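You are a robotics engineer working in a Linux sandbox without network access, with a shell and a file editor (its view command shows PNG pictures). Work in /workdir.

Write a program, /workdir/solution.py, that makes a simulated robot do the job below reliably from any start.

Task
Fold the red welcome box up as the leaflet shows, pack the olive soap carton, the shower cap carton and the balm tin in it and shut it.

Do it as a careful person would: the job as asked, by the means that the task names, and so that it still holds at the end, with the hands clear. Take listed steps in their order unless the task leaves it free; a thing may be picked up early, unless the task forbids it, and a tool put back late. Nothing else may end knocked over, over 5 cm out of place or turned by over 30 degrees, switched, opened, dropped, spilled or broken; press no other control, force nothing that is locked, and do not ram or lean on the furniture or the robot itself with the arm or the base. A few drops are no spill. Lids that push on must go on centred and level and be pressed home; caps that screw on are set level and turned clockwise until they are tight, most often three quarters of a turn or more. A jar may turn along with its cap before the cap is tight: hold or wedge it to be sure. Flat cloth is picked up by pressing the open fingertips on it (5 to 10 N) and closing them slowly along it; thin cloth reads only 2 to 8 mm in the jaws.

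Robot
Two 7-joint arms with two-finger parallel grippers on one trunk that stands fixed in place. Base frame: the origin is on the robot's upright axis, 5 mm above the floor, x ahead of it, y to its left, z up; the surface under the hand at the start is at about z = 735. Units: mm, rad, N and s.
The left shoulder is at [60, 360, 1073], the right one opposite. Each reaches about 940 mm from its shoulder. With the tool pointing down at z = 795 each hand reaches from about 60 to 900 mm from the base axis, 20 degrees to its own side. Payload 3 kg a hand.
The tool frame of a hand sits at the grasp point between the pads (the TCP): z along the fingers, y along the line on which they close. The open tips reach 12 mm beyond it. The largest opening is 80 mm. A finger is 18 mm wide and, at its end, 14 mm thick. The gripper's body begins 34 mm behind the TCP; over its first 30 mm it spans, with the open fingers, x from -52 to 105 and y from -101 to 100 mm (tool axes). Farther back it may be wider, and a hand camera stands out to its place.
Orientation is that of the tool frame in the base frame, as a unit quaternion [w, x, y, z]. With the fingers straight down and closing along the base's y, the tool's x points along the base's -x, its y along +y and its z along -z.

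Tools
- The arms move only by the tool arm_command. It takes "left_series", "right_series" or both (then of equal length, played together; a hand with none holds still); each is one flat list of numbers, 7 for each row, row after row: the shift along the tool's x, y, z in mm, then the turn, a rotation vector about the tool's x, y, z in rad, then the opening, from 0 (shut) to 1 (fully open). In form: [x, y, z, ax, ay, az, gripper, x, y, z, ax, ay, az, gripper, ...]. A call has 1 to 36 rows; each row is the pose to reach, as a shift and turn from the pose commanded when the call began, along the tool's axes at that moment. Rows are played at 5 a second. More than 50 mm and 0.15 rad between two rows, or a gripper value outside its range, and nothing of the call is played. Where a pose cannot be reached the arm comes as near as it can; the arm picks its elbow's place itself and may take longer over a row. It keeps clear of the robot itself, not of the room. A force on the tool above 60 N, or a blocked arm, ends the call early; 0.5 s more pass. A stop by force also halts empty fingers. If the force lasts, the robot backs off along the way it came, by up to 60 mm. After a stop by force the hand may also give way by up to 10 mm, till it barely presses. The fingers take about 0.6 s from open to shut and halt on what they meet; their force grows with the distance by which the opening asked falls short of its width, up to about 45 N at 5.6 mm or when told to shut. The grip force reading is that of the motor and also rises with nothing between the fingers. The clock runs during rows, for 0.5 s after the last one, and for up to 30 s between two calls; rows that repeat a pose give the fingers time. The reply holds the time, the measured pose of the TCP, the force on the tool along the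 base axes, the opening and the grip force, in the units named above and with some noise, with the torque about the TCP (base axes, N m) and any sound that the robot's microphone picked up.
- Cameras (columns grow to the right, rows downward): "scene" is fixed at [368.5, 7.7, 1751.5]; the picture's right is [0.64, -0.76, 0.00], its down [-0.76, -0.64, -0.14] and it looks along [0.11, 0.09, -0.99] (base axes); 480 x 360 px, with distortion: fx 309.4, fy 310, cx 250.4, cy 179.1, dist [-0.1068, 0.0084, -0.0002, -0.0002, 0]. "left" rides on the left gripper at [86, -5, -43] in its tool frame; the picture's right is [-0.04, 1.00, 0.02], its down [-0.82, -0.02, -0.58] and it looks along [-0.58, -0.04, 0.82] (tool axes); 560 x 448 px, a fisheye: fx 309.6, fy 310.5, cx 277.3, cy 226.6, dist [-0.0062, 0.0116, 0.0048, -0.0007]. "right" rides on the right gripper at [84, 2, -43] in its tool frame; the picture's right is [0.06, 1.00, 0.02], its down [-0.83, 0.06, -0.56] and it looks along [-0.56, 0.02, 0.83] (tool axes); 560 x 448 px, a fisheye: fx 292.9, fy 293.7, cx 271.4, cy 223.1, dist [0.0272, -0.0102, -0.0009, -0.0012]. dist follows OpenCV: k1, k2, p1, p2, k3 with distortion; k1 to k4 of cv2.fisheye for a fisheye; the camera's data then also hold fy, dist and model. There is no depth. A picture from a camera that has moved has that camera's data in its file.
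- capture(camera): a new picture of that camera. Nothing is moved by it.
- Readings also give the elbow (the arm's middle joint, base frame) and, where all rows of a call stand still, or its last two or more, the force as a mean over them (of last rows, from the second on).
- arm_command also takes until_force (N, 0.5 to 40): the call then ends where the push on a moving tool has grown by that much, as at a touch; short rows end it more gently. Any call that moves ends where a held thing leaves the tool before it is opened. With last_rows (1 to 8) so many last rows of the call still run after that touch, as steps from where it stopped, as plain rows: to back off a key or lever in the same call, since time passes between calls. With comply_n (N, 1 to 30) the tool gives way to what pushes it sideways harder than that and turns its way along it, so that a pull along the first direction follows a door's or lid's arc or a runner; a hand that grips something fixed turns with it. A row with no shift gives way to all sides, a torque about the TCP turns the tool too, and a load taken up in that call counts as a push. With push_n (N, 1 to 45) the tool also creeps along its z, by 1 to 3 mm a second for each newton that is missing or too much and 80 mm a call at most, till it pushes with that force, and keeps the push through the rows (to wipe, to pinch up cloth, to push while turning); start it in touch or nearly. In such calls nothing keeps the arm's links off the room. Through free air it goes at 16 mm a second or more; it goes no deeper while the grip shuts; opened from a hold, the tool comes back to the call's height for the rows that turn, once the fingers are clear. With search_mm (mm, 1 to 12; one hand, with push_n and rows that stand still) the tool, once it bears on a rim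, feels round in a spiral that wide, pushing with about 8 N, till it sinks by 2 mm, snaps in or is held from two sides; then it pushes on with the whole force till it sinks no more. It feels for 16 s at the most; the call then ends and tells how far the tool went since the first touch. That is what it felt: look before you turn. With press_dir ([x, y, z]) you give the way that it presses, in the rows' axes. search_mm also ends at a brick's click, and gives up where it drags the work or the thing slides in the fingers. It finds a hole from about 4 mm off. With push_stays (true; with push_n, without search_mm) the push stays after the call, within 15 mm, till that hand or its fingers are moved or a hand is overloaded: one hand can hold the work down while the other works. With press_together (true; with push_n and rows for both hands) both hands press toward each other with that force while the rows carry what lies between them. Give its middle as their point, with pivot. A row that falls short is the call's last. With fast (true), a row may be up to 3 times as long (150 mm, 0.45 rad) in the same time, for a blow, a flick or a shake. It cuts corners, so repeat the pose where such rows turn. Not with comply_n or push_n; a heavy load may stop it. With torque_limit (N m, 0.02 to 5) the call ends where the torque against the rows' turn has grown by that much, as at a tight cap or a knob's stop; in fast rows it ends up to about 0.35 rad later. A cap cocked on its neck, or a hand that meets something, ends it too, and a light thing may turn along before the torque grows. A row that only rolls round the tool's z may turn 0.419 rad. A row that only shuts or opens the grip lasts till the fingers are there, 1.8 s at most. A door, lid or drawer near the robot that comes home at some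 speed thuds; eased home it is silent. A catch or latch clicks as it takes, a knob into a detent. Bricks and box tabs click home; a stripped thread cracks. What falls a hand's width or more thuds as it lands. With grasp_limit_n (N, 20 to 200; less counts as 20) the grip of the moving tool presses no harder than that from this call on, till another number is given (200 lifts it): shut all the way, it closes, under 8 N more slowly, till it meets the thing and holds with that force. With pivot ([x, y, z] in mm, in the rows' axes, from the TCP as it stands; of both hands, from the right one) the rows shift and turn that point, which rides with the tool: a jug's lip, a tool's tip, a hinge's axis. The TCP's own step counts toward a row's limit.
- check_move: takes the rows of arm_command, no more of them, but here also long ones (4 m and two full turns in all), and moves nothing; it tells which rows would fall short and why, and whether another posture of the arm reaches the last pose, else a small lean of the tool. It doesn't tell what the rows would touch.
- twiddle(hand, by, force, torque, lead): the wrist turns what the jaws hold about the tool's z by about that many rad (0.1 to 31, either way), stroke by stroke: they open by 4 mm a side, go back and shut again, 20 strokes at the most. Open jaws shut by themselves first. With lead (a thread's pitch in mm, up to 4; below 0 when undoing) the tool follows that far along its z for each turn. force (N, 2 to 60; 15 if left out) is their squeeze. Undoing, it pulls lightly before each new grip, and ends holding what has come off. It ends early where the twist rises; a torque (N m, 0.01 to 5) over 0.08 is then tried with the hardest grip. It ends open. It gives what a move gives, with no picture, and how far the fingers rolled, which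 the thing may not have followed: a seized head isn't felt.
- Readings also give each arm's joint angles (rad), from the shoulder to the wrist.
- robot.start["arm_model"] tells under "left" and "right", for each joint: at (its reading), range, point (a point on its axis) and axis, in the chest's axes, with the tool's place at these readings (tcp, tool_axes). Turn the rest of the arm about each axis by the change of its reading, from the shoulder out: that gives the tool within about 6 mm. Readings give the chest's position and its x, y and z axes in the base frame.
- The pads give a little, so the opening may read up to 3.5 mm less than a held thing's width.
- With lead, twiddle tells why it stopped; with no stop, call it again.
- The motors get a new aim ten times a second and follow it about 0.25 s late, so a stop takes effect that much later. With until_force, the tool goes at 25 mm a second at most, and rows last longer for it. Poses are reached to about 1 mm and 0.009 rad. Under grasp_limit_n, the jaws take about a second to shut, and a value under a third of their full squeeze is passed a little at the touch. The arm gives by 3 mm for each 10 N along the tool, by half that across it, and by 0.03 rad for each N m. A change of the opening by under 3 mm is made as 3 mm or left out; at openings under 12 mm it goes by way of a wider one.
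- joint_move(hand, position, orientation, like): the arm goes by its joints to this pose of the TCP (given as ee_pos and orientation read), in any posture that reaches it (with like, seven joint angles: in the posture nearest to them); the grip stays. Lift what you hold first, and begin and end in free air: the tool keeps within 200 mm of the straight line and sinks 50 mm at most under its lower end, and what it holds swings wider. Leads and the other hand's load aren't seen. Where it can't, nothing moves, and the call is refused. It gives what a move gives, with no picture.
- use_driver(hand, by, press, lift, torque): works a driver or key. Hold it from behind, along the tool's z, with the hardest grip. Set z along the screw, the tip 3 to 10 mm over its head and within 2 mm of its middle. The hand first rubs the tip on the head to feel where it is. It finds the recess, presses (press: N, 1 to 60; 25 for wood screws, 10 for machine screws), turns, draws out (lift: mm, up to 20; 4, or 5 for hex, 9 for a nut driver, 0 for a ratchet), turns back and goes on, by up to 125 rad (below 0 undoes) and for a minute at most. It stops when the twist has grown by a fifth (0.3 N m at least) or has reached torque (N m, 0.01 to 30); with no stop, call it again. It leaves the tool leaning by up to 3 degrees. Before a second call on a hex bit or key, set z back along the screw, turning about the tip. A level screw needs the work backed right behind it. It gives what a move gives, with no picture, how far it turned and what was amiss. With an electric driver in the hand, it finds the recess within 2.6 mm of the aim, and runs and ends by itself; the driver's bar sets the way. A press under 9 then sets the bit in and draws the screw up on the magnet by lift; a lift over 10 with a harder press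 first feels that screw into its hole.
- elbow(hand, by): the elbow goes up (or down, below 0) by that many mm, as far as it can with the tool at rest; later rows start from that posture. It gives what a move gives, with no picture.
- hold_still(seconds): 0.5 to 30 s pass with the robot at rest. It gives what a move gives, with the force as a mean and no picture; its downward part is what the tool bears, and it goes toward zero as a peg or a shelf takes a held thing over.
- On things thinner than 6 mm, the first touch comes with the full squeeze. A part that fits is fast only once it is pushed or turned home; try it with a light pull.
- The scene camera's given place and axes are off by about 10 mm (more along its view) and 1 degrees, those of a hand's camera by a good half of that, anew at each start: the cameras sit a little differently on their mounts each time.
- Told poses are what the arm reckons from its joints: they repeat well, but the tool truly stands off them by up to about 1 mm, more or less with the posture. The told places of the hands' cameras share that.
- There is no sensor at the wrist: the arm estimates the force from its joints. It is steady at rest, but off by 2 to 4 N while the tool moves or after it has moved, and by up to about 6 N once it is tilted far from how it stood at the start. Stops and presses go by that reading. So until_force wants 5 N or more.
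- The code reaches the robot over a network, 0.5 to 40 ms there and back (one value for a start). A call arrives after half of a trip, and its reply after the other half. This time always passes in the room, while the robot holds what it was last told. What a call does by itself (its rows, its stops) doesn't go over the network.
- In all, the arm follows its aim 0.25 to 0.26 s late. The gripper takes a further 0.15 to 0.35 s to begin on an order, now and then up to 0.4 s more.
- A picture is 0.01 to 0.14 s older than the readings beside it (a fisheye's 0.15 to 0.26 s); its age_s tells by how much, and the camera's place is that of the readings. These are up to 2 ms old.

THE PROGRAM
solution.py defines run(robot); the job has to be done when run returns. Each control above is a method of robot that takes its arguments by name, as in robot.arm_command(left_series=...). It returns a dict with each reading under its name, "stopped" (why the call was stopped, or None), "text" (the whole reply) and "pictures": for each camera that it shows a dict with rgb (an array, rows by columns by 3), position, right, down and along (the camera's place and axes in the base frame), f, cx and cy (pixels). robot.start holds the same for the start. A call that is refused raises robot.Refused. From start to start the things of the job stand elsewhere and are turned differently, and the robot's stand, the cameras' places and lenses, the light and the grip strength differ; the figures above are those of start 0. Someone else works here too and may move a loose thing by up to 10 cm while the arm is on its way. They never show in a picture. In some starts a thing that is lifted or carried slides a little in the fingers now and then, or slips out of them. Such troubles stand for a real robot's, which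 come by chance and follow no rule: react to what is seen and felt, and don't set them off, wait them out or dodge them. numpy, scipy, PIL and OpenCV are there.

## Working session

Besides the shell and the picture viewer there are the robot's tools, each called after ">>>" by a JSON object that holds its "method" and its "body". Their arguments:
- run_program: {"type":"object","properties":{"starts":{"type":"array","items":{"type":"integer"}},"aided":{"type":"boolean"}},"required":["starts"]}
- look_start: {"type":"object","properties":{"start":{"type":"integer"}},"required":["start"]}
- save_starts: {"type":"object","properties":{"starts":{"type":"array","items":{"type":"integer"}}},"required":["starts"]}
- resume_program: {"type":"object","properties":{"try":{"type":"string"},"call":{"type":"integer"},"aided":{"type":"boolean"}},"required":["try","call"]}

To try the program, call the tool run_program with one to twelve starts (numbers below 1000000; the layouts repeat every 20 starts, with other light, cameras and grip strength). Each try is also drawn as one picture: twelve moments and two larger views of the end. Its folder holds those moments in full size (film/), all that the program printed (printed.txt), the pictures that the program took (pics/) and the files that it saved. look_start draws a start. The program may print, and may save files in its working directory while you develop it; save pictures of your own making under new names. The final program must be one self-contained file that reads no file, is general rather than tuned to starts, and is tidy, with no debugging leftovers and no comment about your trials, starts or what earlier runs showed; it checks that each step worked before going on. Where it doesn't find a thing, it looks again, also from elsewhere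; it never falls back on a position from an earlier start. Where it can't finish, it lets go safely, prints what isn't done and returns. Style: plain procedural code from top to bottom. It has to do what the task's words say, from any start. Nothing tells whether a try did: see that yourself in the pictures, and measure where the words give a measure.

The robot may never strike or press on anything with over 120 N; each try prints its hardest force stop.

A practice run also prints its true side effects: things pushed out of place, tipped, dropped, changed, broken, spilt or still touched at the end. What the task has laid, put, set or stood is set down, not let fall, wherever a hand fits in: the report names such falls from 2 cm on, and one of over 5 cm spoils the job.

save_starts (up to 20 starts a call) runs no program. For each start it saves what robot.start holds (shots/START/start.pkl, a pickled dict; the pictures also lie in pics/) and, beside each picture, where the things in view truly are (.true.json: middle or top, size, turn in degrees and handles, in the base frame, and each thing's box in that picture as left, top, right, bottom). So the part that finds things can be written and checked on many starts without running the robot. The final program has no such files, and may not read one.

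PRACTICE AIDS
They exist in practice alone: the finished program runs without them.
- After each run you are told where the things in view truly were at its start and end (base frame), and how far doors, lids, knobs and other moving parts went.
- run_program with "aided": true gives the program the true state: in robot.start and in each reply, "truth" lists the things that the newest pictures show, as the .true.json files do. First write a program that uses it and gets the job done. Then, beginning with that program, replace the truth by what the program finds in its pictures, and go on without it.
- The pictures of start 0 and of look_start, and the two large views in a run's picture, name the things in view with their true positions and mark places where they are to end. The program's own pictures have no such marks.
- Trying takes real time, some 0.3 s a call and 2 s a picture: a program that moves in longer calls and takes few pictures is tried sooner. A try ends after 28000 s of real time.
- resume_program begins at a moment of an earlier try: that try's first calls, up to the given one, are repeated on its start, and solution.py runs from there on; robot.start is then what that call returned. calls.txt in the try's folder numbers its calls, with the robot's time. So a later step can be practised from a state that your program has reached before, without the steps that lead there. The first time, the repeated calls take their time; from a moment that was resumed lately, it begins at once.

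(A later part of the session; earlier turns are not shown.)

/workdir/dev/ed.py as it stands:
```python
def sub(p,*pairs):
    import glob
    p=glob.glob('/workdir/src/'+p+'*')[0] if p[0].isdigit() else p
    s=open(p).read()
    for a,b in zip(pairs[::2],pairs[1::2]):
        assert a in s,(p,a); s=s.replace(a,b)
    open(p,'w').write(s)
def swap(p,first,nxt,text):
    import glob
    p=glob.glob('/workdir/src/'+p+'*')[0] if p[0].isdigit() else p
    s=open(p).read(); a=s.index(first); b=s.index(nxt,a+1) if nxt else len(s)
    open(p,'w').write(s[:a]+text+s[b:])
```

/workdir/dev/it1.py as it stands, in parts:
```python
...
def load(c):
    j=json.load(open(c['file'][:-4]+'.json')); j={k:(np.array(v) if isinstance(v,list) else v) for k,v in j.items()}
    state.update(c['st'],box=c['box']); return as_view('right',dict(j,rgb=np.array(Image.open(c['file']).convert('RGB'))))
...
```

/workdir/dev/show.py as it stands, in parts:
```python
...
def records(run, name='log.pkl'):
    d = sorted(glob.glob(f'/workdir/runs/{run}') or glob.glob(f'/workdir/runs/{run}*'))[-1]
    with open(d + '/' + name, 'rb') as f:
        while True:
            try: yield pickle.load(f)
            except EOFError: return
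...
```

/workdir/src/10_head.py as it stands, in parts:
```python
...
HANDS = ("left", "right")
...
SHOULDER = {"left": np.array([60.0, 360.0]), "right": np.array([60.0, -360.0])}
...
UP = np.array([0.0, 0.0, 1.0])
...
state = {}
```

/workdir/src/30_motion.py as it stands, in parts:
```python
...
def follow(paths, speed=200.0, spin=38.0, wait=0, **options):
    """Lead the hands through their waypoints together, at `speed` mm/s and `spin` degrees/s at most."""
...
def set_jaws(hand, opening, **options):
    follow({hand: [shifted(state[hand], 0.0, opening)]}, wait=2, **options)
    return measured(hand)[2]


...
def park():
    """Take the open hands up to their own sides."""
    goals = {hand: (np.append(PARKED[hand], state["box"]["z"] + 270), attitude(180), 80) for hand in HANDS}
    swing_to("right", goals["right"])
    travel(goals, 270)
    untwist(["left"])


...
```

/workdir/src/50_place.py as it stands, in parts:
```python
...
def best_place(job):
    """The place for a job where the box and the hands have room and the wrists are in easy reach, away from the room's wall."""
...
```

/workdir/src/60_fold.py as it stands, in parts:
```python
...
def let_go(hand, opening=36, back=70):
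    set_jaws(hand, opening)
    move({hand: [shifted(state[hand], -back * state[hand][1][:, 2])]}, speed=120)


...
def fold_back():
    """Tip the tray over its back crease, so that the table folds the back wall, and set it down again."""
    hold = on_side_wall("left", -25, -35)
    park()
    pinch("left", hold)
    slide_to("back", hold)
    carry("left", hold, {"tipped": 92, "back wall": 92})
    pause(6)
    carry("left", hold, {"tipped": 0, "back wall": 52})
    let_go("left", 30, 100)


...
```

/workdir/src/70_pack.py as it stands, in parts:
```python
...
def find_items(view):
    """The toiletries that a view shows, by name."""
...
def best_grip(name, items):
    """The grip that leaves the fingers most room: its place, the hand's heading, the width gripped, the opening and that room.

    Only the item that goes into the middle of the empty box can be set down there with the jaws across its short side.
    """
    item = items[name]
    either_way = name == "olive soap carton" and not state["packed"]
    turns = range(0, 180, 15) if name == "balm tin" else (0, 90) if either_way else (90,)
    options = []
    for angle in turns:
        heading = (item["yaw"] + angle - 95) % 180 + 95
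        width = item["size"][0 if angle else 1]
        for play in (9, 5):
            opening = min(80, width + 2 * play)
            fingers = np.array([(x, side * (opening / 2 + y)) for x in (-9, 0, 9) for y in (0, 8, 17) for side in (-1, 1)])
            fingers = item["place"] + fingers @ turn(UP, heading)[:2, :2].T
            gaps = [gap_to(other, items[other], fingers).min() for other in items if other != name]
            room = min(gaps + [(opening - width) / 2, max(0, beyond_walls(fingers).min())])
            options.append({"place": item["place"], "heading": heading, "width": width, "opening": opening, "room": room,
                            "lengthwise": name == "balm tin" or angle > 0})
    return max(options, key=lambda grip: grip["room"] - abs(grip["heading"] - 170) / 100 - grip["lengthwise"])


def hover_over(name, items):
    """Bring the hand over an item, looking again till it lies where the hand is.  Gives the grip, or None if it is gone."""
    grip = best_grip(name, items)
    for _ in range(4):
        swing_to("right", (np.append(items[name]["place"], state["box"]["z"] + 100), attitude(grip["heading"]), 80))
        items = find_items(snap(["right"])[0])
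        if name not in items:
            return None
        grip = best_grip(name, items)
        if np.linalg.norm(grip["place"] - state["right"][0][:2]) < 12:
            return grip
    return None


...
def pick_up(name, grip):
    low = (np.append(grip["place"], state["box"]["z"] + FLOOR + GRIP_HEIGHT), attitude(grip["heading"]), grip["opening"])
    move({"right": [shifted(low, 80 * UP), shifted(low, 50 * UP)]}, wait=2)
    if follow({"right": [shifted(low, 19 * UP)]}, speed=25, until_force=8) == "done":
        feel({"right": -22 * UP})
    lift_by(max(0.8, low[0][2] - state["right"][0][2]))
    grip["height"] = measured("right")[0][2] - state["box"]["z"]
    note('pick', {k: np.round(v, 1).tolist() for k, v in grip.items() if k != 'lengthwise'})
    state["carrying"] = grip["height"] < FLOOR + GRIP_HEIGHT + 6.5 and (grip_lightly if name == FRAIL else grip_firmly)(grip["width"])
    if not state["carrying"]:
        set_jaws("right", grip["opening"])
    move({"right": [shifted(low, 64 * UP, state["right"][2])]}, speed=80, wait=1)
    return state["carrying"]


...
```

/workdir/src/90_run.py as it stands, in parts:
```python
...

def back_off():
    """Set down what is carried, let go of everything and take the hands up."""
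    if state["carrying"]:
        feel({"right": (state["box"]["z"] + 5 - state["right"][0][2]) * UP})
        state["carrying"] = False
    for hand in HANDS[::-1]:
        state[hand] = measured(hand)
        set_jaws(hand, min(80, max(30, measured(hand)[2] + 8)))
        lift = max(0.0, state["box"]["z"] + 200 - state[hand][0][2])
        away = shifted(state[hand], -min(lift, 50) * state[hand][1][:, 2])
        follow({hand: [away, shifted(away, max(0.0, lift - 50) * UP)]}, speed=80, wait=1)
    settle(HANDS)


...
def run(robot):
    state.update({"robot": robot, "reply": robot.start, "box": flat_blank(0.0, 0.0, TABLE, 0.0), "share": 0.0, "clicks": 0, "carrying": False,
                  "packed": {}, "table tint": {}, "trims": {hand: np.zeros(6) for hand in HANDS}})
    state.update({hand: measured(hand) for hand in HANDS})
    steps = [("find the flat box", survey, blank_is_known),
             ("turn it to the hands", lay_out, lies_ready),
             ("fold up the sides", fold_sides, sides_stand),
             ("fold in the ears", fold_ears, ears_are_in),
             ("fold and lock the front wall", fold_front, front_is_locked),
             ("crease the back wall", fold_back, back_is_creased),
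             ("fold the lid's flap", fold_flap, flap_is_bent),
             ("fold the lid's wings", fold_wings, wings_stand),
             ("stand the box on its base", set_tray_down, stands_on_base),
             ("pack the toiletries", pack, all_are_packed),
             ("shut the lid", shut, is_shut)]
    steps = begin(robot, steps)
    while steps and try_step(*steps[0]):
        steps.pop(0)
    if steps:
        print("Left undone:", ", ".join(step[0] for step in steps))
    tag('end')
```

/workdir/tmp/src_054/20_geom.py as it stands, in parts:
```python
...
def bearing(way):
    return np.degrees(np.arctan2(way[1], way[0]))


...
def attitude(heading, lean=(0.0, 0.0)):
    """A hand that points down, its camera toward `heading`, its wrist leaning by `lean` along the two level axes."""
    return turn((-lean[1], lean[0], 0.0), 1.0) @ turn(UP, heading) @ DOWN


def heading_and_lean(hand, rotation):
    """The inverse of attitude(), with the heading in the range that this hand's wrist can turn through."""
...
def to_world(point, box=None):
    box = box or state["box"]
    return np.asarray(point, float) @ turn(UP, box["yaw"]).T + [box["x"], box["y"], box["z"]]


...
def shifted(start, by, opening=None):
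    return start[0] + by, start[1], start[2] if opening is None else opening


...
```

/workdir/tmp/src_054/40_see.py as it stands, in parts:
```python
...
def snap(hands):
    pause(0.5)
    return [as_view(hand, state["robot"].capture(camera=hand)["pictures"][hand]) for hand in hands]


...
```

```bash
cd /workdir && cat dev/ja.py dev/arm.py dev/shim.py; python3 dev/show.py 069_start85 fold_wings | cut -c1-220 | head -50
```

```text
import sys; sys.path.insert(0,'dev')
from show import records
from arm import fk,gaps
import numpy as np
run=sys.argv[1]; lo,hi=map(int,sys.argv[2].split('-')); h=sys.argv[3] if len(sys.argv)>3 else 'right'
for r in records(run):
    if lo<=r['n']<=hi and h+'_elbow' in r:
        q=r[h+'_joint angles']; P=fk(h,q)
        print(r['n'],r['tag'][:10],r['call'][:5],np.round(q,2).tolist(),'elb',P[2].round().astype(int).tolist(),'wr',P[3].round().astype(int).tolist(),'tcp',P[5].round().astype(int).tolist(),gaps(r)[0][0], 'LEAN' if 'leant' in r['text'] else '')
import sys,pickle; sys.path.insert(0,'dev')
from show import records
import numpy as np
from scipy.spatial.transform import Rotation as Ro
M=pickle.load(open('shots/18/start.pkl','rb'))['arm_model']
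def fk(h,q):
    m=M[h]; R=np.eye(3); t=np.zeros(3); P=[]
    for k in range(7):
        p=np.array(m['point'][k]); P.append(R@p+t); Q=Ro.from_rotvec(np.array(m['axis'][k])*(q[k]-m['at'][k])).as_matrix()
        t=t+R@(p-Q@p); R=R@Q
    P.append(R@np.array(m['tcp'])+t); return np.array(P)[[0,2,3,4,6,7]]+[0,0,1073]
def gaps(r):
    A,B=[fk(h,r[h+'_joint angles']) for h in ('left','right')]; s=np.linspace(0,1,20)[:,None]; N='upper elbow fore wrist hand'.split()
    return sorted((round(np.linalg.norm((A[i]+s*(A[i+1]-A[i]))[:,None]-(B[j]+s*(B[j+1]-B[j])),axis=-1).min()),N[i],N[j]) for i in range(5) for j in range(5)),A,B
if __name__=='__main__':
    for run,n in [a.split(':') for a in sys.argv[1:]]:
        r=[r for r in records(run) if r['n']==int(n)][0]; g,A,B=gaps(r); print(run,n,g[:6]); print(A[2:].round().tolist(),B[2:].round().tolist())
# ---------------------------------------------------------------- development aids
import pickle, time, json
TRUE = {'side+':'right side','side-':'left side','front ear+':'right front ear','front ear-':'left front ear','back ear+':'right back ear','back ear-':'left back ear','front wall':'front wall','wall top':'wall top','inner wall':'inner wall','back wall':'back wall','lid':'lid','wing+':'right lid wing','wing-':'left lid wing','flap':'lid flap'}
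ABBR = dict(zip(TRUE, 'S+ S- FE+ FE- BE+ BE- FW WT IW BW LID W+ W- FL'.split()))
DEV = {'truth': {}, 'live': {}, 'n': 0, 'tag': '', 'chunk': 36}
def note(*a):
    with open('log.txt', 'a') as f: print('#', *a, file=f)
def true_box():
    T = DEV['live']; b = T.get('red welcome box') or DEV['truth']['red welcome box']
    box = dict(x=b['centre'][0], y=b['centre'][1], z=DEV['z'], yaw=b['yaw'], tipped=0.0)
    for k, n in TRUE.items(): box[k] = DEV['truth'].get('red welcome box ' + n, {'now': 0.0})['now']
    def res(p):
        F = panel_frames(dict(box, x=p[0], y=p[1], yaw=p[2], tipped=p[3])); r = list(F['base'][1] - b['centre']) + [0.3 * wrap(p[2] - b['yaw']), 0.3 * (p[3] - b['tilt'])]
        for k, n in TRUE.items():
            t = T.get('red welcome box ' + n)
            if t:
                _, c, w, _ = PANELS[k]; R, s = F[k]
                d = R.T @ (np.array(t['pivot']) - s) - [c[0], c[1], 0]
                r += [d @ [w[0], w[1], 0], d[2]] if ('ear' in k or 'wing' in k) else list(d)
        return r
    p = least_squares(res, [box['x'], box['y'], box['yaw'], b['tilt']]).x
    return dict(box, x=p[0], y=p[1], yaw=p[2], tipped=p[3])
def take_truth(r):
    if 'truth' in r:
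        DEV['live'] = {t['name']: t for t in r['truth']}; DEV['truth'].update(DEV['live'])
        if 'z' not in DEV and 'red welcome box' in DEV['truth']: DEV['z'] = DEV['truth']['red welcome box']['foot_top_z'][0]
class Spy:
    def __init__(self, robot):
        self.robot = robot; self.start = robot.start; self.Refused = robot.Refused; take_truth(robot.start)
    def __getattr__(self, name):
        def call(**kw):
            r = getattr(self.robot, name)(**kw); DEV['n'] += 1; take_truth(r)
            rec = {k: v for k, v in r.items() if k != 'pictures'}
            rec.update(call=name, n=DEV['n'], tag=DEV['tag'], kw={k: (len(v) // 7 if k.endswith('series') else v) for k, v in kw.items()}, box=dict(state.get('box') or {}))
            with open('log.pkl', 'ab') as f: pickle.dump(rec, f)
            return r
        return call
def tag(t):
    DEV['tag'] = t
    note(DEV['n'], t)
    with open('marks.pkl', 'ab') as f: pickle.dump((t, DEV['n'], {k: v for k, v in state.items() if k not in ('robot', 'reply')}, dict(DEV)), f)
_send = send
def send(rows, **options):
    c = DEV['chunk']; n = len(next(iter(rows.values())))
    if options or c >= 36: return _send(rows, **options)
    for i in range(0, n, c):
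        out = _send({h: p[i:i + c] for h, p in rows.items()})
        if out != 'done': break
    return out
def true_room():
    free = np.ones((MAP_X.size, MAP_Y.size), np.uint8)
    for n, t in DEV['truth'].items():
        if 'welcome box' in n or 'size' not in t or 'centre' not in t or t['foot_top_z'][1] < DEV['z'] + 5: continue
        P = np.array([(a * t['size'][0] / 2, b * t['size'][1] / 2, 0) for a, b in ((1, 1), (-1, 1), (-1, -1), (1, -1))]) @ turn(UP, t['yaw']).T + t['centre']
        cv2.fillPoly(free, [np.round(np.stack([P[:, 1] - MAP_Y[0], P[:, 0] - MAP_X[0]], 1) / CELL).astype(np.int32)], 0)
    state['room'] = (ndimage.distance_transform_edt(free) - ndimage.distance_transform_edt(1 - free)) * CELL
    t = DEV['truth']['box leaflet']; n = level(t['yaw'] + 90)[:2]
    state['edge'] = (n, n @ t['centre'][:2] - 96 - 385)
def begin(robot, steps):
    import zlib, base64
    state.update(robot=Spy(robot))
    if SAVED:
        m = pickle.loads(zlib.decompress(base64.b64decode(SAVED))); state.update(m[2]); DEV.update(m[3]); take_truth(robot.start); DEV['chunk'] = 36; DEV['fails'] = 0
        steps = steps[[s[1].__name__ for s in steps].index(m[0].strip('+').split()[0]):]
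    DEV.update(OPTIONS)
    if 'until' in OPTIONS: steps = steps[:[s[1].__name__ for s in steps].index(OPTIONS['until']) + 1]
    return steps
def failed():
    import traceback
    note(traceback.format_exc(limit=-4)); DEV['fails'] = DEV.get('fails', 0) + 1
    if DEV['fails'] > OPTIONS.get('tolerate', 0): raise SystemExit
def seen(views, box, ranges, rough, wrong, fits):
    t = true_box() if 'red welcome box' in DEV['truth'] else state['box']
    with open('looks.pkl', 'ab') as f: pickle.dump((DEV['tag'], [dict(v, rgb=v['rgb'].astype(np.uint8)) for v in views], box, ranges, t, state['trims']), f)
    note('look', DEV['tag'], f'wrong {wrong:.3f} share {fits[0][1]:.2f} {fits[1][1]:.2f}', ' '.join(f"{ABBR.get(k, k)}={t[k]:.0f}({wrap(box[k] - t[k]):+.0f},{wrap(state['box'][k] - t[k]):+.0f})".replace('(+0,+0)', '').replace('-0', '0').replace('+0', '0') for k in ['x', 'y', 'yaw'] + list(ranges)))
def compare():
    if 'red welcome box' not in DEV['truth']: return
    t = true_box(); b = state['box']
    print('cmp', DEV['tag'], ' '.join(f"{ABBR.get(k, k)}={t[k]:.0f}{wrap(b[k] - t[k]):+.1f}" for k in t if abs(t[k]) > 1 or abs(b[k] - t[k]) > 1))
def keep(name, value):
    DEV['kept'] = (name, value); t = DEV['tag']; tag(t + ' ' + name); DEV['tag'] = t; DEV['kept'] = None
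def resumed(name):
    k = DEV.get('kept'); DEV['kept'] = None
    return k[1] if k and k[0] == name else None
if 'set_down' in globals():
    _set_down = set_down
    def set_down(name, grip):
        d = DEV.get('drop', {}).pop(name[:4], None)
        if d is not None:
            goal = shifted(pose_in_box(name, grip), 64 * UP); way = state['right'][0] - goal[0]
            move({'right': [shifted(goal, d * way / np.linalg.norm(way))]}, speed=120, wait=2); set_jaws('right', 80); state['carrying'] = False; raise RuntimeError('injected slip')
        _set_down(name, grip)
== fold_wings
218 t484 L(169.7,232.2,27.2)F(0,2,0)w71.6 R(-43.9,197.1,32.8)F(1,-1,-1)w50.9 box(2,2,0,39) S+90 S-89 FE+90 FE-90 BE+88 BE-88 FW89 WT89 IW90 BW39 FL66
219 t486 L(169.9,232.1,7.0)F(-1,2,0) R(-43.5,197.1,13.0)F(1,-1,0)
220 t488 R(-43.6,196.8,5.8)F(1,0,0) box(1,2,0,39) STOP 
221 t489 R(-43.6,196.7,5.3)F(-6,6,27)
222 t491 R(-43.6,196.7,5.3)F(-5,3,26) box(2,2,0,39)
223 t493 L(169.8,232.8,1.0)F(0,1,0) r(-43.6,196.7,5.3)F(-5,3,26) STOP 
224 t495 L(159.9,232.6,1.0)F(10,4,2)w70.4 r(-43.6,196.7,5.3)F(-5,3,26)
225 t498 L(154.6,231.9,20.0)F(9,3,-1)w70.6 r(-43.8,196.6,5.3)F(-3,1,25) box(1,2,0,39) W+27
226 t503 L(88.1,231.4,9.1)F(8,0,16)w71.8 r(-43.8,196.6,5.3)F(-3,1,25) W+154
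227 t508 l(88.0,231.5,8.9)F(8,0,16) r(-43.8,196.6,5.3)F(-3,1,25)
228 t510 L(129.6,232.7,23.2)F(-1,2,0) r(-43.8,196.6,5.3)F(-4,1,26) W+91
229 t512 L(129.5,232.2,92.9)F(0,2,-1) r(-43.8,196.6,5.3)F(-3,1,26)
230 t513 R(-44.8,198.1,84.1)F(1,0,0) box(0,2,0,39)
231 t516 L(44.2,197.5,32.4)F(0,2,-1)w49.7 R(-170.5,161.9,27.0)F(1,0,-1)w71.8
232 t517 L(43.9,197.3,12.4)F(-1,2,0) R(-169.7,161.9,7.0)F(0,1,-1)
233 t519 L(44.1,196.8,6.2)F(1,2,1) box(-1,2,0,39) STOP 
234 t520 L(44.1,196.7,5.7)F(5,7,28) box(0,2,0,39)
235 t522 L(44.1,196.7,5.7)F(3,4,27)
236 t524 l(44.1,196.7,5.7)F(3,4,28) R(-170.0,162.7,0.5)F(0,0,0) STOP 
237 t526 l(44.1,196.7,5.7)F(3,4,27) R(-159.2,162.0,0.6)F(-11,-1,1)w70.9
238 t529 l(44.1,196.7,5.7)F(3,4,27) R(-154.2,162.0,19.5)F(-11,-1,-1) W-26
239 t534 l(44.2,196.6,5.7)F(3,3,27) R(-86.8,161.9,9.2)F(-7,3,14)w71.8 W-153
240 t540 l(44.1,196.6,5.7)F(3,3,27) r(-86.7,161.9,9.1)F(-7,3,13)
241 t542 l(44.2,196.7,5.7)F(2,3,25) R(-127.9,162.7,22.2)F(1,0,-1) W-90 | the right forearm leant on something, up to 9 N
242 t542 R(-127.4,164.9,25.5)F(0,1,-1) box(0,3,0,39) STOP stopped in row 2 (right hand): the arm was blocked; the comm | the right forearm leant on something, up to 27 N
243 t544 R(-127.3,164.8,25.6)F(0,0,-1)w79.9 box(0,2,0,39) | the right forearm leant on something, up to 9 N
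244 t545 R(-125.8,167.1,28.6)F(0,0,0) box(1,2,0,39) STOP stopped in row 2 (right hand): the arm was blocked; the comm | the right forearm leant on something, up to 31 N
245 t546 L(43.8,197.2,6.2)F(1,1,0)w57.6 | the right forearm leant on something, up to 13 N
246 t550 L(56.9,197.9,198.4)F(0,2,-2) | the right forearm leant on something, up to 14 N
247 t550 L(57.1,198.1,198.5)F(-1,2,-1) R(-124.4,169.8,29.8)F(0,1,0) STOP stopped in row 2 (right hand): the arm was blocked; the comm | the right forearm leant on something, up to 29 N
248 t552 R(-124.4,169.8,29.9)F(0,1,0) | the right forearm leant on something, up to 9 N
249 t553 R(-111.9,174.6,32.9)F(0,1,-1) box(0,1,-2,39) STOP stopped in row 2 (right hand): the arm was blocked; the comm | the right forearm leant on something, up to 33 N
250 t554 L(57.0,197.9,198.5)F(0,1,0)w65.5
251 t556 L(56.9,197.7,199.4)F(-1,1,1)
== fold_wings+
252 t558 L(44.1,196.8,33.3)F(-1,1,2)w49.7 R(-170.6,161.7,27.3)F(1,0,1)w70.9
253 t560 L(44.1,197.6,12.8)F(1,1,0) R(-170.7,162.0,7.2)F(1,0,0)
254 t561 L(43.9,197.1,6.2)F(0,2,1) STOP 
255 t563 L(43.9,197.1,5.7)F(4,6,26)
256 t565 L(43.9,197.1,5.7)F(2,4,25)
257 t567 l(43.9,197.1,5.7)F(2,3,25) R(-170.6,161.6,0.5)F(0,0,1) STOP 
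258 t569 l(43.9,197.1,5.7)F(1,3,26) R(-155.9,161.8,0.6)F(1,-1,1)
259 t572 l(43.9,197.1,5.7)F(2,3,25) R(-147.3,161.3,20.1)F(1,0,0)
260 t577 l(43.9,197.1,5.7)F(1,3,25) R(-83.4,161.6,9.1)F(-4,3,14) W-150
261 t583 l(43.9,197.1,5.7)F(2,3,25) r(-83.4,161.6,9.1)F(-4,3,13)
262 t584 R(-107.9,162.5,26.1)F(2,0,0) box(1,1,-3,39) W-92 STOP stopped in row 7 (right hand): the arm was blocked (forearm  | the right forearm leant on something, up to 20 N
263 t586 R(-107.8,162.4,26.1)F(2,-1,0)w78.8 W-95 | the right forearm leant on something, up to 5 N
264 t587 R(-107.6,165.3,28.1)F(2,-1,0) box(2,1,-3,39) W-93 STOP stopped in row 2 (right hand): the arm was blocked; the comm | the right forearm leant on something, up to 46 N | hardest press of base, trunk or arm so far
265 t588 L(43.3,196.9,6.2)F(0,1,0)w57.4 box(4,2,-2,39) W-92 | the right forearm leant on something, up to 8 N | hardest press of base, trunk or arm so far: 37 N
```

```bash
cd /workdir && python3 dev/ja.py 069_start85 213-245 | cut -c1-200; python3 -c "
import pickle;print(pickle.load(open('tmp/corners.pkl','rb')))
M=pickle.load(open('shots/18/start.pkl','rb'))['arm_model']; print(M['right'])"; ls dev
```

```text
213 fold_flap joint [0.2, -0.0, 0.36, 2.44, -0.0, 0.7, -0.75] elb [129, -316, 1389] wr [393, -152, 1149] tcp [467, -106, 942] (298, 'hand', 'hand') 
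214 fold_flap joint [0.2, -0.0, 0.36, 2.44, -0.0, 0.7, -0.75] elb [128, -317, 1389] wr [393, -152, 1150] tcp [467, -106, 943] (297, 'hand', 'hand') 
215 fold_flap hold_ [0.2, -0.0, 0.36, 2.44, -0.0, 0.7, -0.75] elb [128, -317, 1389] wr [393, -152, 1150] tcp [467, -106, 943] (297, 'hand', 'hand') 
218 fold_wings arm_c [0.34, 0.54, 0.35, 2.37, 0.04, 0.06, -0.81] elb [267, -257, 1303] wr [371, -101, 958] tcp [454, -2, 774] (220, 'hand', 'hand') 
219 fold_wings arm_c [0.36, 0.6, 0.33, 2.35, 0.04, 0.03, -0.81] elb [278, -250, 1290] wr [372, -100, 939] tcp [455, 0, 755] (218, 'hand', 'hand') 
220 fold_wings arm_c [0.37, 0.62, 0.32, 2.34, 0.03, 0.02, -0.81] elb [282, -247, 1285] wr [372, -100, 932] tcp [455, -1, 748] (219, 'hand', 'hand') 
221 fold_wings arm_c [0.37, 0.62, 0.32, 2.34, 0.03, 0.02, -0.81] elb [282, -247, 1284] wr [373, -101, 931] tcp [456, -2, 747] (220, 'hand', 'hand') 
222 fold_wings arm_c [0.37, 0.62, 0.32, 2.34, 0.03, 0.01, -0.81] elb [282, -247, 1284] wr [372, -100, 931] tcp [455, -1, 747] (219, 'hand', 'hand') 
223 fold_wings arm_c [0.37, 0.62, 0.32, 2.34, 0.03, 0.01, -0.81] elb [282, -247, 1284] wr [372, -100, 931] tcp [455, -1, 747] (219, 'hand', 'hand') 
224 fold_wings arm_c [0.37, 0.62, 0.32, 2.34, 0.03, 0.01, -0.81] elb [282, -247, 1284] wr [372, -100, 931] tcp [455, -1, 747] (209, 'hand', 'hand') 
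225 fold_wings arm_c [0.37, 0.62, 0.32, 2.34, 0.03, 0.01, -0.81] elb [282, -247, 1284] wr [372, -101, 931] tcp [455, -1, 747] (205, 'hand', 'hand') 
226 fold_wings arm_c [0.37, 0.62, 0.32, 2.34, 0.03, 0.01, -0.81] elb [282, -247, 1284] wr [372, -101, 931] tcp [456, -1, 747] (142, 'hand', 'hand') 
227 fold_wings hold_ [0.37, 0.62, 0.32, 2.34, 0.03, 0.01, -0.81] elb [282, -247, 1284] wr [372, -101, 931] tcp [455, -1, 747] (142, 'hand', 'hand') 
228 fold_wings arm_c [0.37, 0.62, 0.32, 2.34, 0.03, 0.01, -0.81] elb [282, -247, 1284] wr [372, -101, 931] tcp [456, -1, 747] (184, 'hand', 'hand') 
229 fold_wings arm_c [0.37, 0.62, 0.32, 2.34, 0.03, 0.01, -0.81] elb [282, -247, 1284] wr [372, -101, 931] tcp [455, -1, 747] (198, 'hand', 'hand') 
230 fold_wings arm_c [0.26, 0.4, 0.44, 2.41, 0.07, 0.17, -0.8] elb [237, -277, 1335] wr [371, -102, 1010] tcp [453, -2, 826] (183, 'hand', 'hand') 
231 fold_wings arm_c [0.42, 0.42, 0.07, 2.47, -0.1, 0.25, -0.2] elb [245, -270, 1327] wr [394, -179, 976] tcp [468, -130, 769] (221, 'hand', 'hand') 
232 fold_wings arm_c [0.44, 0.48, 0.06, 2.45, -0.11, 0.21, -0.19] elb [258, -263, 1314] wr [395, -179, 956] tcp [468, -129, 749] (220, 'hand', 'hand') 
233 fold_wings arm_c [0.44, 0.48, 0.06, 2.45, -0.11, 0.21, -0.19] elb [258, -263, 1314] wr [395, -179, 956] tcp [468, -129, 749] (219, 'hand', 'hand') 
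234 fold_wings arm_c [0.44, 0.48, 0.06, 2.45, -0.11, 0.21, -0.19] elb [258, -263, 1314] wr [395, -179, 956] tcp [468, -129, 749] (220, 'hand', 'hand') 
235 fold_wings arm_c [0.44, 0.48, 0.06, 2.45, -0.11, 0.21, -0.19] elb [258, -263, 1314] wr [395, -179, 956] tcp [468, -129, 749] (220, 'hand', 'hand') 
236 fold_wings arm_c [0.44, 0.5, 0.05, 2.44, -0.12, 0.2, -0.18] elb [261, -260, 1310] wr [395, -179, 950] tcp [468, -129, 743] (220, 'hand', 'hand') 
237 fold_wings arm_c [0.46, 0.51, 0.06, 2.41, -0.12, 0.22, -0.18] elb [262, -256, 1308] wr [399, -168, 950] tcp [470, -117, 743] (209, 'hand', 'hand') 
238 fold_wings arm_c [0.46, 0.46, 0.06, 2.42, -0.11, 0.26, -0.17] elb [250, -260, 1319] wr [400, -164, 969] tcp [471, -113, 761] (206, 'hand', 'hand') 
239 fold_wings arm_c [0.24, 0.6, 0.34, 2.37, 0.06, 0.04, -0.33] elb [289, -276, 1290] wr [393, -138, 938] tcp [482, -50, 751] (142, 'hand', 'hand') 
240 fold_wings hold_ [0.24, 0.6, 0.34, 2.37, 0.06, 0.04, -0.33] elb [289, -275, 1290] wr [392, -137, 937] tcp [482, -50, 751] (142, 'hand', 'hand') 
241 fold_wings arm_c [0.06, 0.54, 0.44, 2.47, 0.05, 0.03, -0.41] elb [284, -312, 1306] wr [384, -176, 952] tcp [474, -91, 764] (183, 'hand', 'hand') LEAN
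242 fold_wings arm_c [0.06, 0.52, 0.45, 2.48, 0.05, 0.03, -0.41] elb [280, -312, 1309] wr [382, -175, 955] tcp [472, -90, 768] (182, 'hand', 'hand') LEAN
243 fold_wings arm_c [0.06, 0.52, 0.45, 2.48, 0.05, 0.03, -0.41] elb [280, -311, 1309] wr [382, -174, 955] tcp [472, -89, 768] (182, 'hand', 'hand') LEAN
244 fold_wings arm_c [0.05, 0.52, 0.46, 2.48, 0.05, 0.04, -0.41] elb [278, -312, 1311] wr [381, -174, 958] tcp [471, -88, 771] (181, 'hand', 'hand') LEAN
245 fold_wings arm_c [0.05, 0.52, 0.46, 2.48, 0.05, 0.04, -0.41] elb [278, -312, 1311] wr [381, -174, 958] tcp [471, -88, 771] (180, 'hand', 'hand') LEAN
{18: (array([ 373.36434123, -516.66746747,  908.        ]), -357.0), 0: (array([ 409.34549773, -391.0083533 ,  902.        ]), -347.0), 15: (array([ 323.25392753, -455.67524422,  899.        ]), -11.0), 17: (array([ 227.21292683, -558.75900203,  900.        ]), -8.0), 3: (array([ 230.77775401, -436.13742061,  899.        ]), -358.0), 4: (array([ 238.82796353, -470.13518554,  917.        ]), -3.0), 5: (array([ 295.46783131, -416.45015854,  899.        ]), -7.0), 6: (array([ 232.25392753, -477.67524422,  908.        ]), -11.0), 8: (array([ 323.95254591, -489.30093602,  906.        ]), -13.0), 12: (array([ 353.93051981, -492.63876636,  912.        ]), -355.0), 9: (array([ 184.09229036, -503.06456823,  907.        ]), -9.0), 13: (array([ 273.03717203, -503.48054554,  912.        ]), -4.0), 2: (array([ 170.25392753, -506.67524422,  914.        ]), -11.0), 1: (array([ 326.61885332, -422.16255282,  906.        ]), -351.0), 11: (array([ 334.03717203, -483.48054554,  913.        ]), -4.0), 14: (array([ 283.46783131, -438.45015854,  899.        ]), -7.0), 19: (array([ 398.25385337, -569.83959987,  916.        ]), -352.0), 7: (array([ 172.10595865, -502.36920093,  902.        ]),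 -10.0), 10: (array([ 178.46783131, -482.45015854,  895.        ]), -7.0)}
{'at': [0.09407, -0.01745, 0.07941, 2.09893, 0.00122, 1.05959, 0.17209], 'range': [[-2.86234, 2.86234], [-1.72788, 1.72788], [-2.86234, 2.86234], [0.10472, 3.03687], [-2.86234, 2.86234], [-0.57596, 3.12414], [-3.64774, 2.07694]], 'point': [[60.0, -360.0, 0.0], [60.0, -360.0, 0.0], [54.5, -360.5, 316.0], [135.8, -346.3, 317.4], [505.5, -281.7, 201.6], [505.5, -281.7, 201.6], [592.2, -266.6, 94.6]], 'axis': [[0.0, 0.0, 1.0], [-0.094, 0.9956, 0.0], [-0.0174, -0.0016, 0.9998], [-0.1726, 0.985, -0.0014], [0.8594, 0.1499, -0.4889], [-0.172, 0.9851, -0.0003], [0.0004, -0.0002, -1.0]], 'slides': [False, False, False, False, False, False, False], 'tcp': [592.2, -266.6, -5.4], 'tool_axes': [[-1.0, -0.0008, -0.0004], [-0.0008, 1.0, -0.0002], [0.0004, -0.0002, -1.0]]}
arm.py
build.py
c1.py
c2.py
c3.py
c4.py
c5.py
corner.py
e1.py
e2.py
e3.py
e4.py
e5.py
e5b.py
e6.py
e7.py
e8.py
e8b.py
ed.py
elb.py
final.py
geo.py
it0.py
it1.py
it2.py
j0.py
j1.py
ja.py
joints.py
leaf.py
lg.sh
lib0.py
m1.py
m2.py
m3.py
maps.py
mv.py
ov.py
p1.py
p2.py
p3.py
pl.py
q1.py
rm.py
shim.py
show.py
slide.py
t1.py
t2.py
v.py
vis0.py
w1.py
x1.py
```

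```bash
cd /workdir && cat runs/069_start63/printed.txt | head; python3 dev/show.py 069_start63 fold_back fold_back+ | cut -c1-250 | tail -22
```

```text
Trouble when trying to crease the back wall: a hand could not reach its place
Trouble when trying to crease the back wall: a hand could not reach its place
Not yet done: crease the back wall
Trouble when trying to crease the back wall: a hand could not reach its place
Trouble when trying to crease the back wall: a hand could not reach its place
Not yet done: crease the back wall
Trouble when trying to crease the back wall: a hand could not reach its place
Trouble when trying to crease the back wall: a hand could not reach its place
Not yet done: crease the back wall
187 t401 L(86.0,-74.5,99.3)F(-2,2,-1) R(77.1,-367.1,270.1)F(-1,0,1) | left hand SHORT: row 1 (row 1: the arm would meet the other arm; short by 34.0 mm and 0.0 rad)
188 t402 R(77.1,-367.1,270.1)F(-1,0,1)
189 t403 R(77.1,-367.1,270.1)F(-1,-1,1)
190 t405 L(86.0,-74.5,99.3)F(-2,2,-1)w53.8
191 t406 L(86.0,-74.5,99.3)F(-2,2,-1) | left hand SHORT: row 1 (row 1: the arm would meet the other arm; short by 13.0 mm and 0.0 rad)
192 t406 L(86.0,-74.4,99.3)F(-2,2,-1) R(77.1,-367.1,270.0)F(-1,0,1) | left hand SHORT: row 1 (row 1: the arm would meet the other arm; short by 36.0 mm and 0.0 rad)
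193 t407 R(77.1,-367.1,270.1)F(-1,-1,1)
194 t408 R(77.1,-367.1,270.1)F(-1,-1,1)
195 t410 L(86.0,-74.5,99.3)F(-2,2,-1)w61.8
196 t411 L(86.0,-74.5,99.3)F(-2,2,-1) | left hand SHORT: row 1 (row 1: the arm would meet the other arm; short by 13.0 mm and 0.0 rad)
== fold_back++
197 t412
198 t412 L(86.0,-74.5,99.3)F(-2,2,-1) R(77.1,-367.1,270.1)F(-1,-1,1) | left hand SHORT: row 1 (row 1: the arm would meet the other arm; short by 34.0 mm and 0.0 rad)
199 t413 R(77.1,-367.1,270.1)F(-1,-1,1)
200 t414 R(77.1,-367.1,270.1)F(-1,-1,1)
201 t416 L(86.0,-74.5,99.3)F(-2,2,-1)w69.8
202 t416 L(86.0,-74.5,99.3)F(-2,2,-1) | left hand SHORT: row 1 (row 1: the arm would meet the other arm; short by 13.0 mm and 0.0 rad)
203 t417 L(86.0,-74.5,99.3)F(-2,2,-1) R(77.1,-367.1,270.1)F(-1,-1,1) | left hand SHORT: row 1 (row 1: the arm would meet the other arm; short by 36.0 mm and 0.0 rad)
204 t418 R(77.1,-367.1,270.1)F(-1,0,1)
205 t419 R(77.1,-367.1,270.1)F(-1,-1,1)
206 t421 L(86.0,-74.5,99.3)F(-2,2,-1)w77.8
207 t421 L(86.0,-74.5,99.3)F(-2,2,-1) | left hand SHORT: row 1 (row 1: the arm would meet the other arm; short by 13.0 mm and 0.0 rad)
```

```bash
cd /workdir && python3 - <<'E'
import sys; sys.path.insert(0,'dev')
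from ed import *
sub('70','''        items = find_items(snap(["right"])[0])
        if name not in items:
            return None
        grip = best_grip(name, items)
''','''        found = find_items(snap(["right"])[0])
        if name not in found:
            return None
        items = dict(items, **found)
        grip = best_grip(name, items)
''',
'''                            "lengthwise": name == "balm tin" or angle > 0})
    return max(options, key=lambda grip: grip["room"] - abs(grip["heading"] - 170) / 100 - grip["lengthwise"])''',
'''                            "lengthwise": name == "balm tin" or angle > 0, "kind": (name, angle, play)})
    return max(options, key=lambda grip: grip["room"] - abs(grip["heading"] - 170) / 100 - grip["lengthwise"] - 5 * state["missed"].count(grip["kind"]))''',
'''    """The grip that leaves the fingers most room: its place, the hand's heading, the width gripped, the opening and that room.
''','''    """The grip that leaves the fingers most room and hasn't missed: its place, heading, width gripped, opening and that room.
''',
'''    if not state["carrying"]:
        set_jaws("right", grip["opening"])
''','''    if not state["carrying"]:
        state["missed"].append(grip["kind"])
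        set_jaws("right", grip["opening"])
''',
"if k != 'lengthwise'}","if k not in ('lengthwise', 'kind')}")
sub('90','''def back_off():''','''def withdraw(hand):
    """Draw a hand back and up.  An arm that is caught on the room or on the other arm comes free when its hand stands upright."""
    for rotation in (state[hand][1], attitude(heading_and_lean(hand, state[hand][1])[0])):
        start = (state[hand][0], rotation, state[hand][2])
        lift = max(0.0, state["box"]["z"] + 200 - start[0][2])
        away = shifted(start, -min(lift, 50) * rotation[:, 2])
        if follow({hand: [start, away, shifted(away, max(0.0, lift - 50) * UP)]}, speed=80, wait=1) == "done":
            break


def back_off():''',
'''        lift = max(0.0, state["box"]["z"] + 200 - state[hand][0][2])
        away = shifted(state[hand], -min(lift, 50) * state[hand][1][:, 2])
        follow({hand: [away, shifted(away, max(0.0, lift - 50) * UP)]}, speed=80, wait=1)
''','''        withdraw(hand)
''','''"packed": {}, ''','''"packed": {}, "missed": [], ''')
sub('30','state["box"]["z"] + 270), attitude(180), 80) for hand in HANDS}','state["box"]["z"] + 300), attitude(180), 80) for hand in HANDS}')
sub('60','let_go("left", 30, 100)','let_go("left", 30, 60)')
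E
cat > dev/pl2.py <<'E'
import sys,glob,os; sys.path.insert(0,'dev')
from show import records
import pickle
exec(''.join(open(f).read() for f in sorted(glob.glob('/workdir/src/*.py')))); note=lambda *a:state.update(last=a)
C=pickle.load(open('tmp/corners.pkl','rb'))
seen_=set()
for d in sorted(glob.glob('runs/0[4-9]*'))[::-1]:
    s=int(d.split('start')[1])%20
    if s in seen_ or not os.path.exists(d+'/marks.pkl'): continue
    m=[m for m in records(os.path.basename(d),'marks.pkl') if 'room' in m[2]]
    if not m: continue
    seen_.add(s); state.update(m[0][2]); out=[]
    for RIGHTMOST in (-120,-80,-50):
        best_place('wings'); c,x,y,yaw=state['last'][2]; p=to_world((-170,165,0),dict(x=x,y=y,yaw=yaw,z=0))[:2]; w=p-SHOULDER['right']
        out.append(f'{c:.0f}:{x:.0f},{y:.0f},{yaw} p{p.round()} r{np.linalg.norm(w):.0f} lat{yaw-bearing(w):.0f}')
    print(s,C[s][0][:2].round() if s in C else '',' | '.join(out))
E
python3 dev/pl2.py
```

```text
5 [ 295. -416.] 106:654,12,80 p[ 462. -127.] r465 lat50 | 107:614,12,40 p[378.  29.] r502 lat-11 | 107:614,12,40 p[378.  29.] r502 lat-11
16  10:758,108,70 p[545.   5.] r607 lat33 | 10:758,108,70 p[545.   5.] r607 lat33 | 10:758,108,70 p[545.   5.] r607 lat33
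9 [ 184. -503.] 160:566,-36,40 p[330. -19.] r435 lat-12 | 160:566,-36,40 p[330. -19.] r435 lat-12 | 160:566,-36,40 p[330. -19.] r435 lat-12
7 [ 172. -502.] 65:694,156,70 p[481.  53.] r589 lat26 | 65:694,156,70 p[481.  53.] r589 lat26 | 65:694,156,70 p[481.  53.] r589 lat26
6 [ 232. -478.] 8:710,36,70 p[497. -67.] r526 lat36 | 8:710,36,70 p[497. -67.] r526 lat36 | 10:710,44,70 p[497. -59.] r530 lat35
4 [ 239. -470.] 104:598,-28,40 p[362. -11.] r461 lat-9 | 104:598,-28,40 p[362. -11.] r461 lat-9 | 104:598,-28,40 p[362. -11.] r461 lat-9
3 [ 231. -436.] 475:542,212,40 p[306. 229.] r638 lat-27 | 475:542,212,40 p[306. 229.] r638 lat-27 | 475:542,212,40 p[306. 229.] r638 lat-27
1 [ 327. -422.] 386:558,204,40 p[322. 221.] r637 lat-26 | 386:558,204,40 p[322. 221.] r637 lat-26 | 386:558,204,40 p[322. 221.] r637 lat-26
18 [ 373. -517.] 2:734,44,70 p[521. -59.] r550 lat37 | 2:734,44,70 p[521. -59.] r550 lat37 | 3:734,52,70 p[521. -51.] r555 lat36
15 [ 323. -456.] 0:758,20,70 p[545. -83.] r558 lat40 | 0:758,28,70 p[545. -75.] r562 lat40 | 1:758,52,70 p[545. -51.] r575 lat38
0 [ 409. -391.] 104:638,100,40 p[402. 117.] r587 lat-14 | 104:638,100,40 p[402. 117.] r587 lat-14 | 104:638,100,40 p[402. 117.] r587 lat-14
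19 [ 398. -570.] 100:606,-4,40 p[370.  13.] r485 lat-10 | 100:606,-4,40 p[370.  13.] r485 lat-10 | 100:606,-4,40 p[370.  13.] r485 lat-10
17 [ 227. -559.] 24:694,60,70 p[481. -43.] r527 lat33 | 24:694,60,70 p[481. -43.] r527 lat33 | 24:694,60,70 p[481. -43.] r527 lat33
14 [ 283. -438.] 20:726,132,70 p[513.  29.] r597 lat29 | 20:726,132,70 p[513.  29.] r597 lat29 | 20:726,132,70 p[513.  29.] r597 lat29
13 [ 273. -503.] 79:630,-4,50 p[394. -28.] r471 lat5 | 79:630,-4,50 p[394. -28.] r471 lat5 | 79:630,-4,50 p[394. -28.] r471 lat5
11 [ 334. -483.] 13:702,44,70 p[489. -59.] r524 lat35 | 13:702,44,70 p[489. -59.] r524 lat35 | 15:702,44,70 p[489. -59.] r524 lat35
10 [ 178. -482.] 143:574,-28,40 p[338. -11.] r446 lat-11 | 143:574,-28,40 p[338. -11.] r446 lat-11 | 143:574,-28,40 p[338. -11.] r446 lat-11
8 [ 324. -489.] 3:758,68,70 p[545. -35.] r583 lat36 | 3:758,68,70 p[545. -35.] r583 lat36 | 3:758,68,70 p[545. -35.] r583 lat36
2 [ 170. -507.] 18:726,124,70 p[513.  21.] r592 lat30 | 18:726,124,70 p[513.  21.] r592 lat30 | 18:726,124,70 p[513.  21.] r592 lat30
12 [ 354. -493.] 68:654,36,60 p[426. -29.] r494 lat18 | 68:654,36,60 p[426. -29.] r494 lat18 | 68:654,36,60 p[426. -29.] r494 lat18
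```

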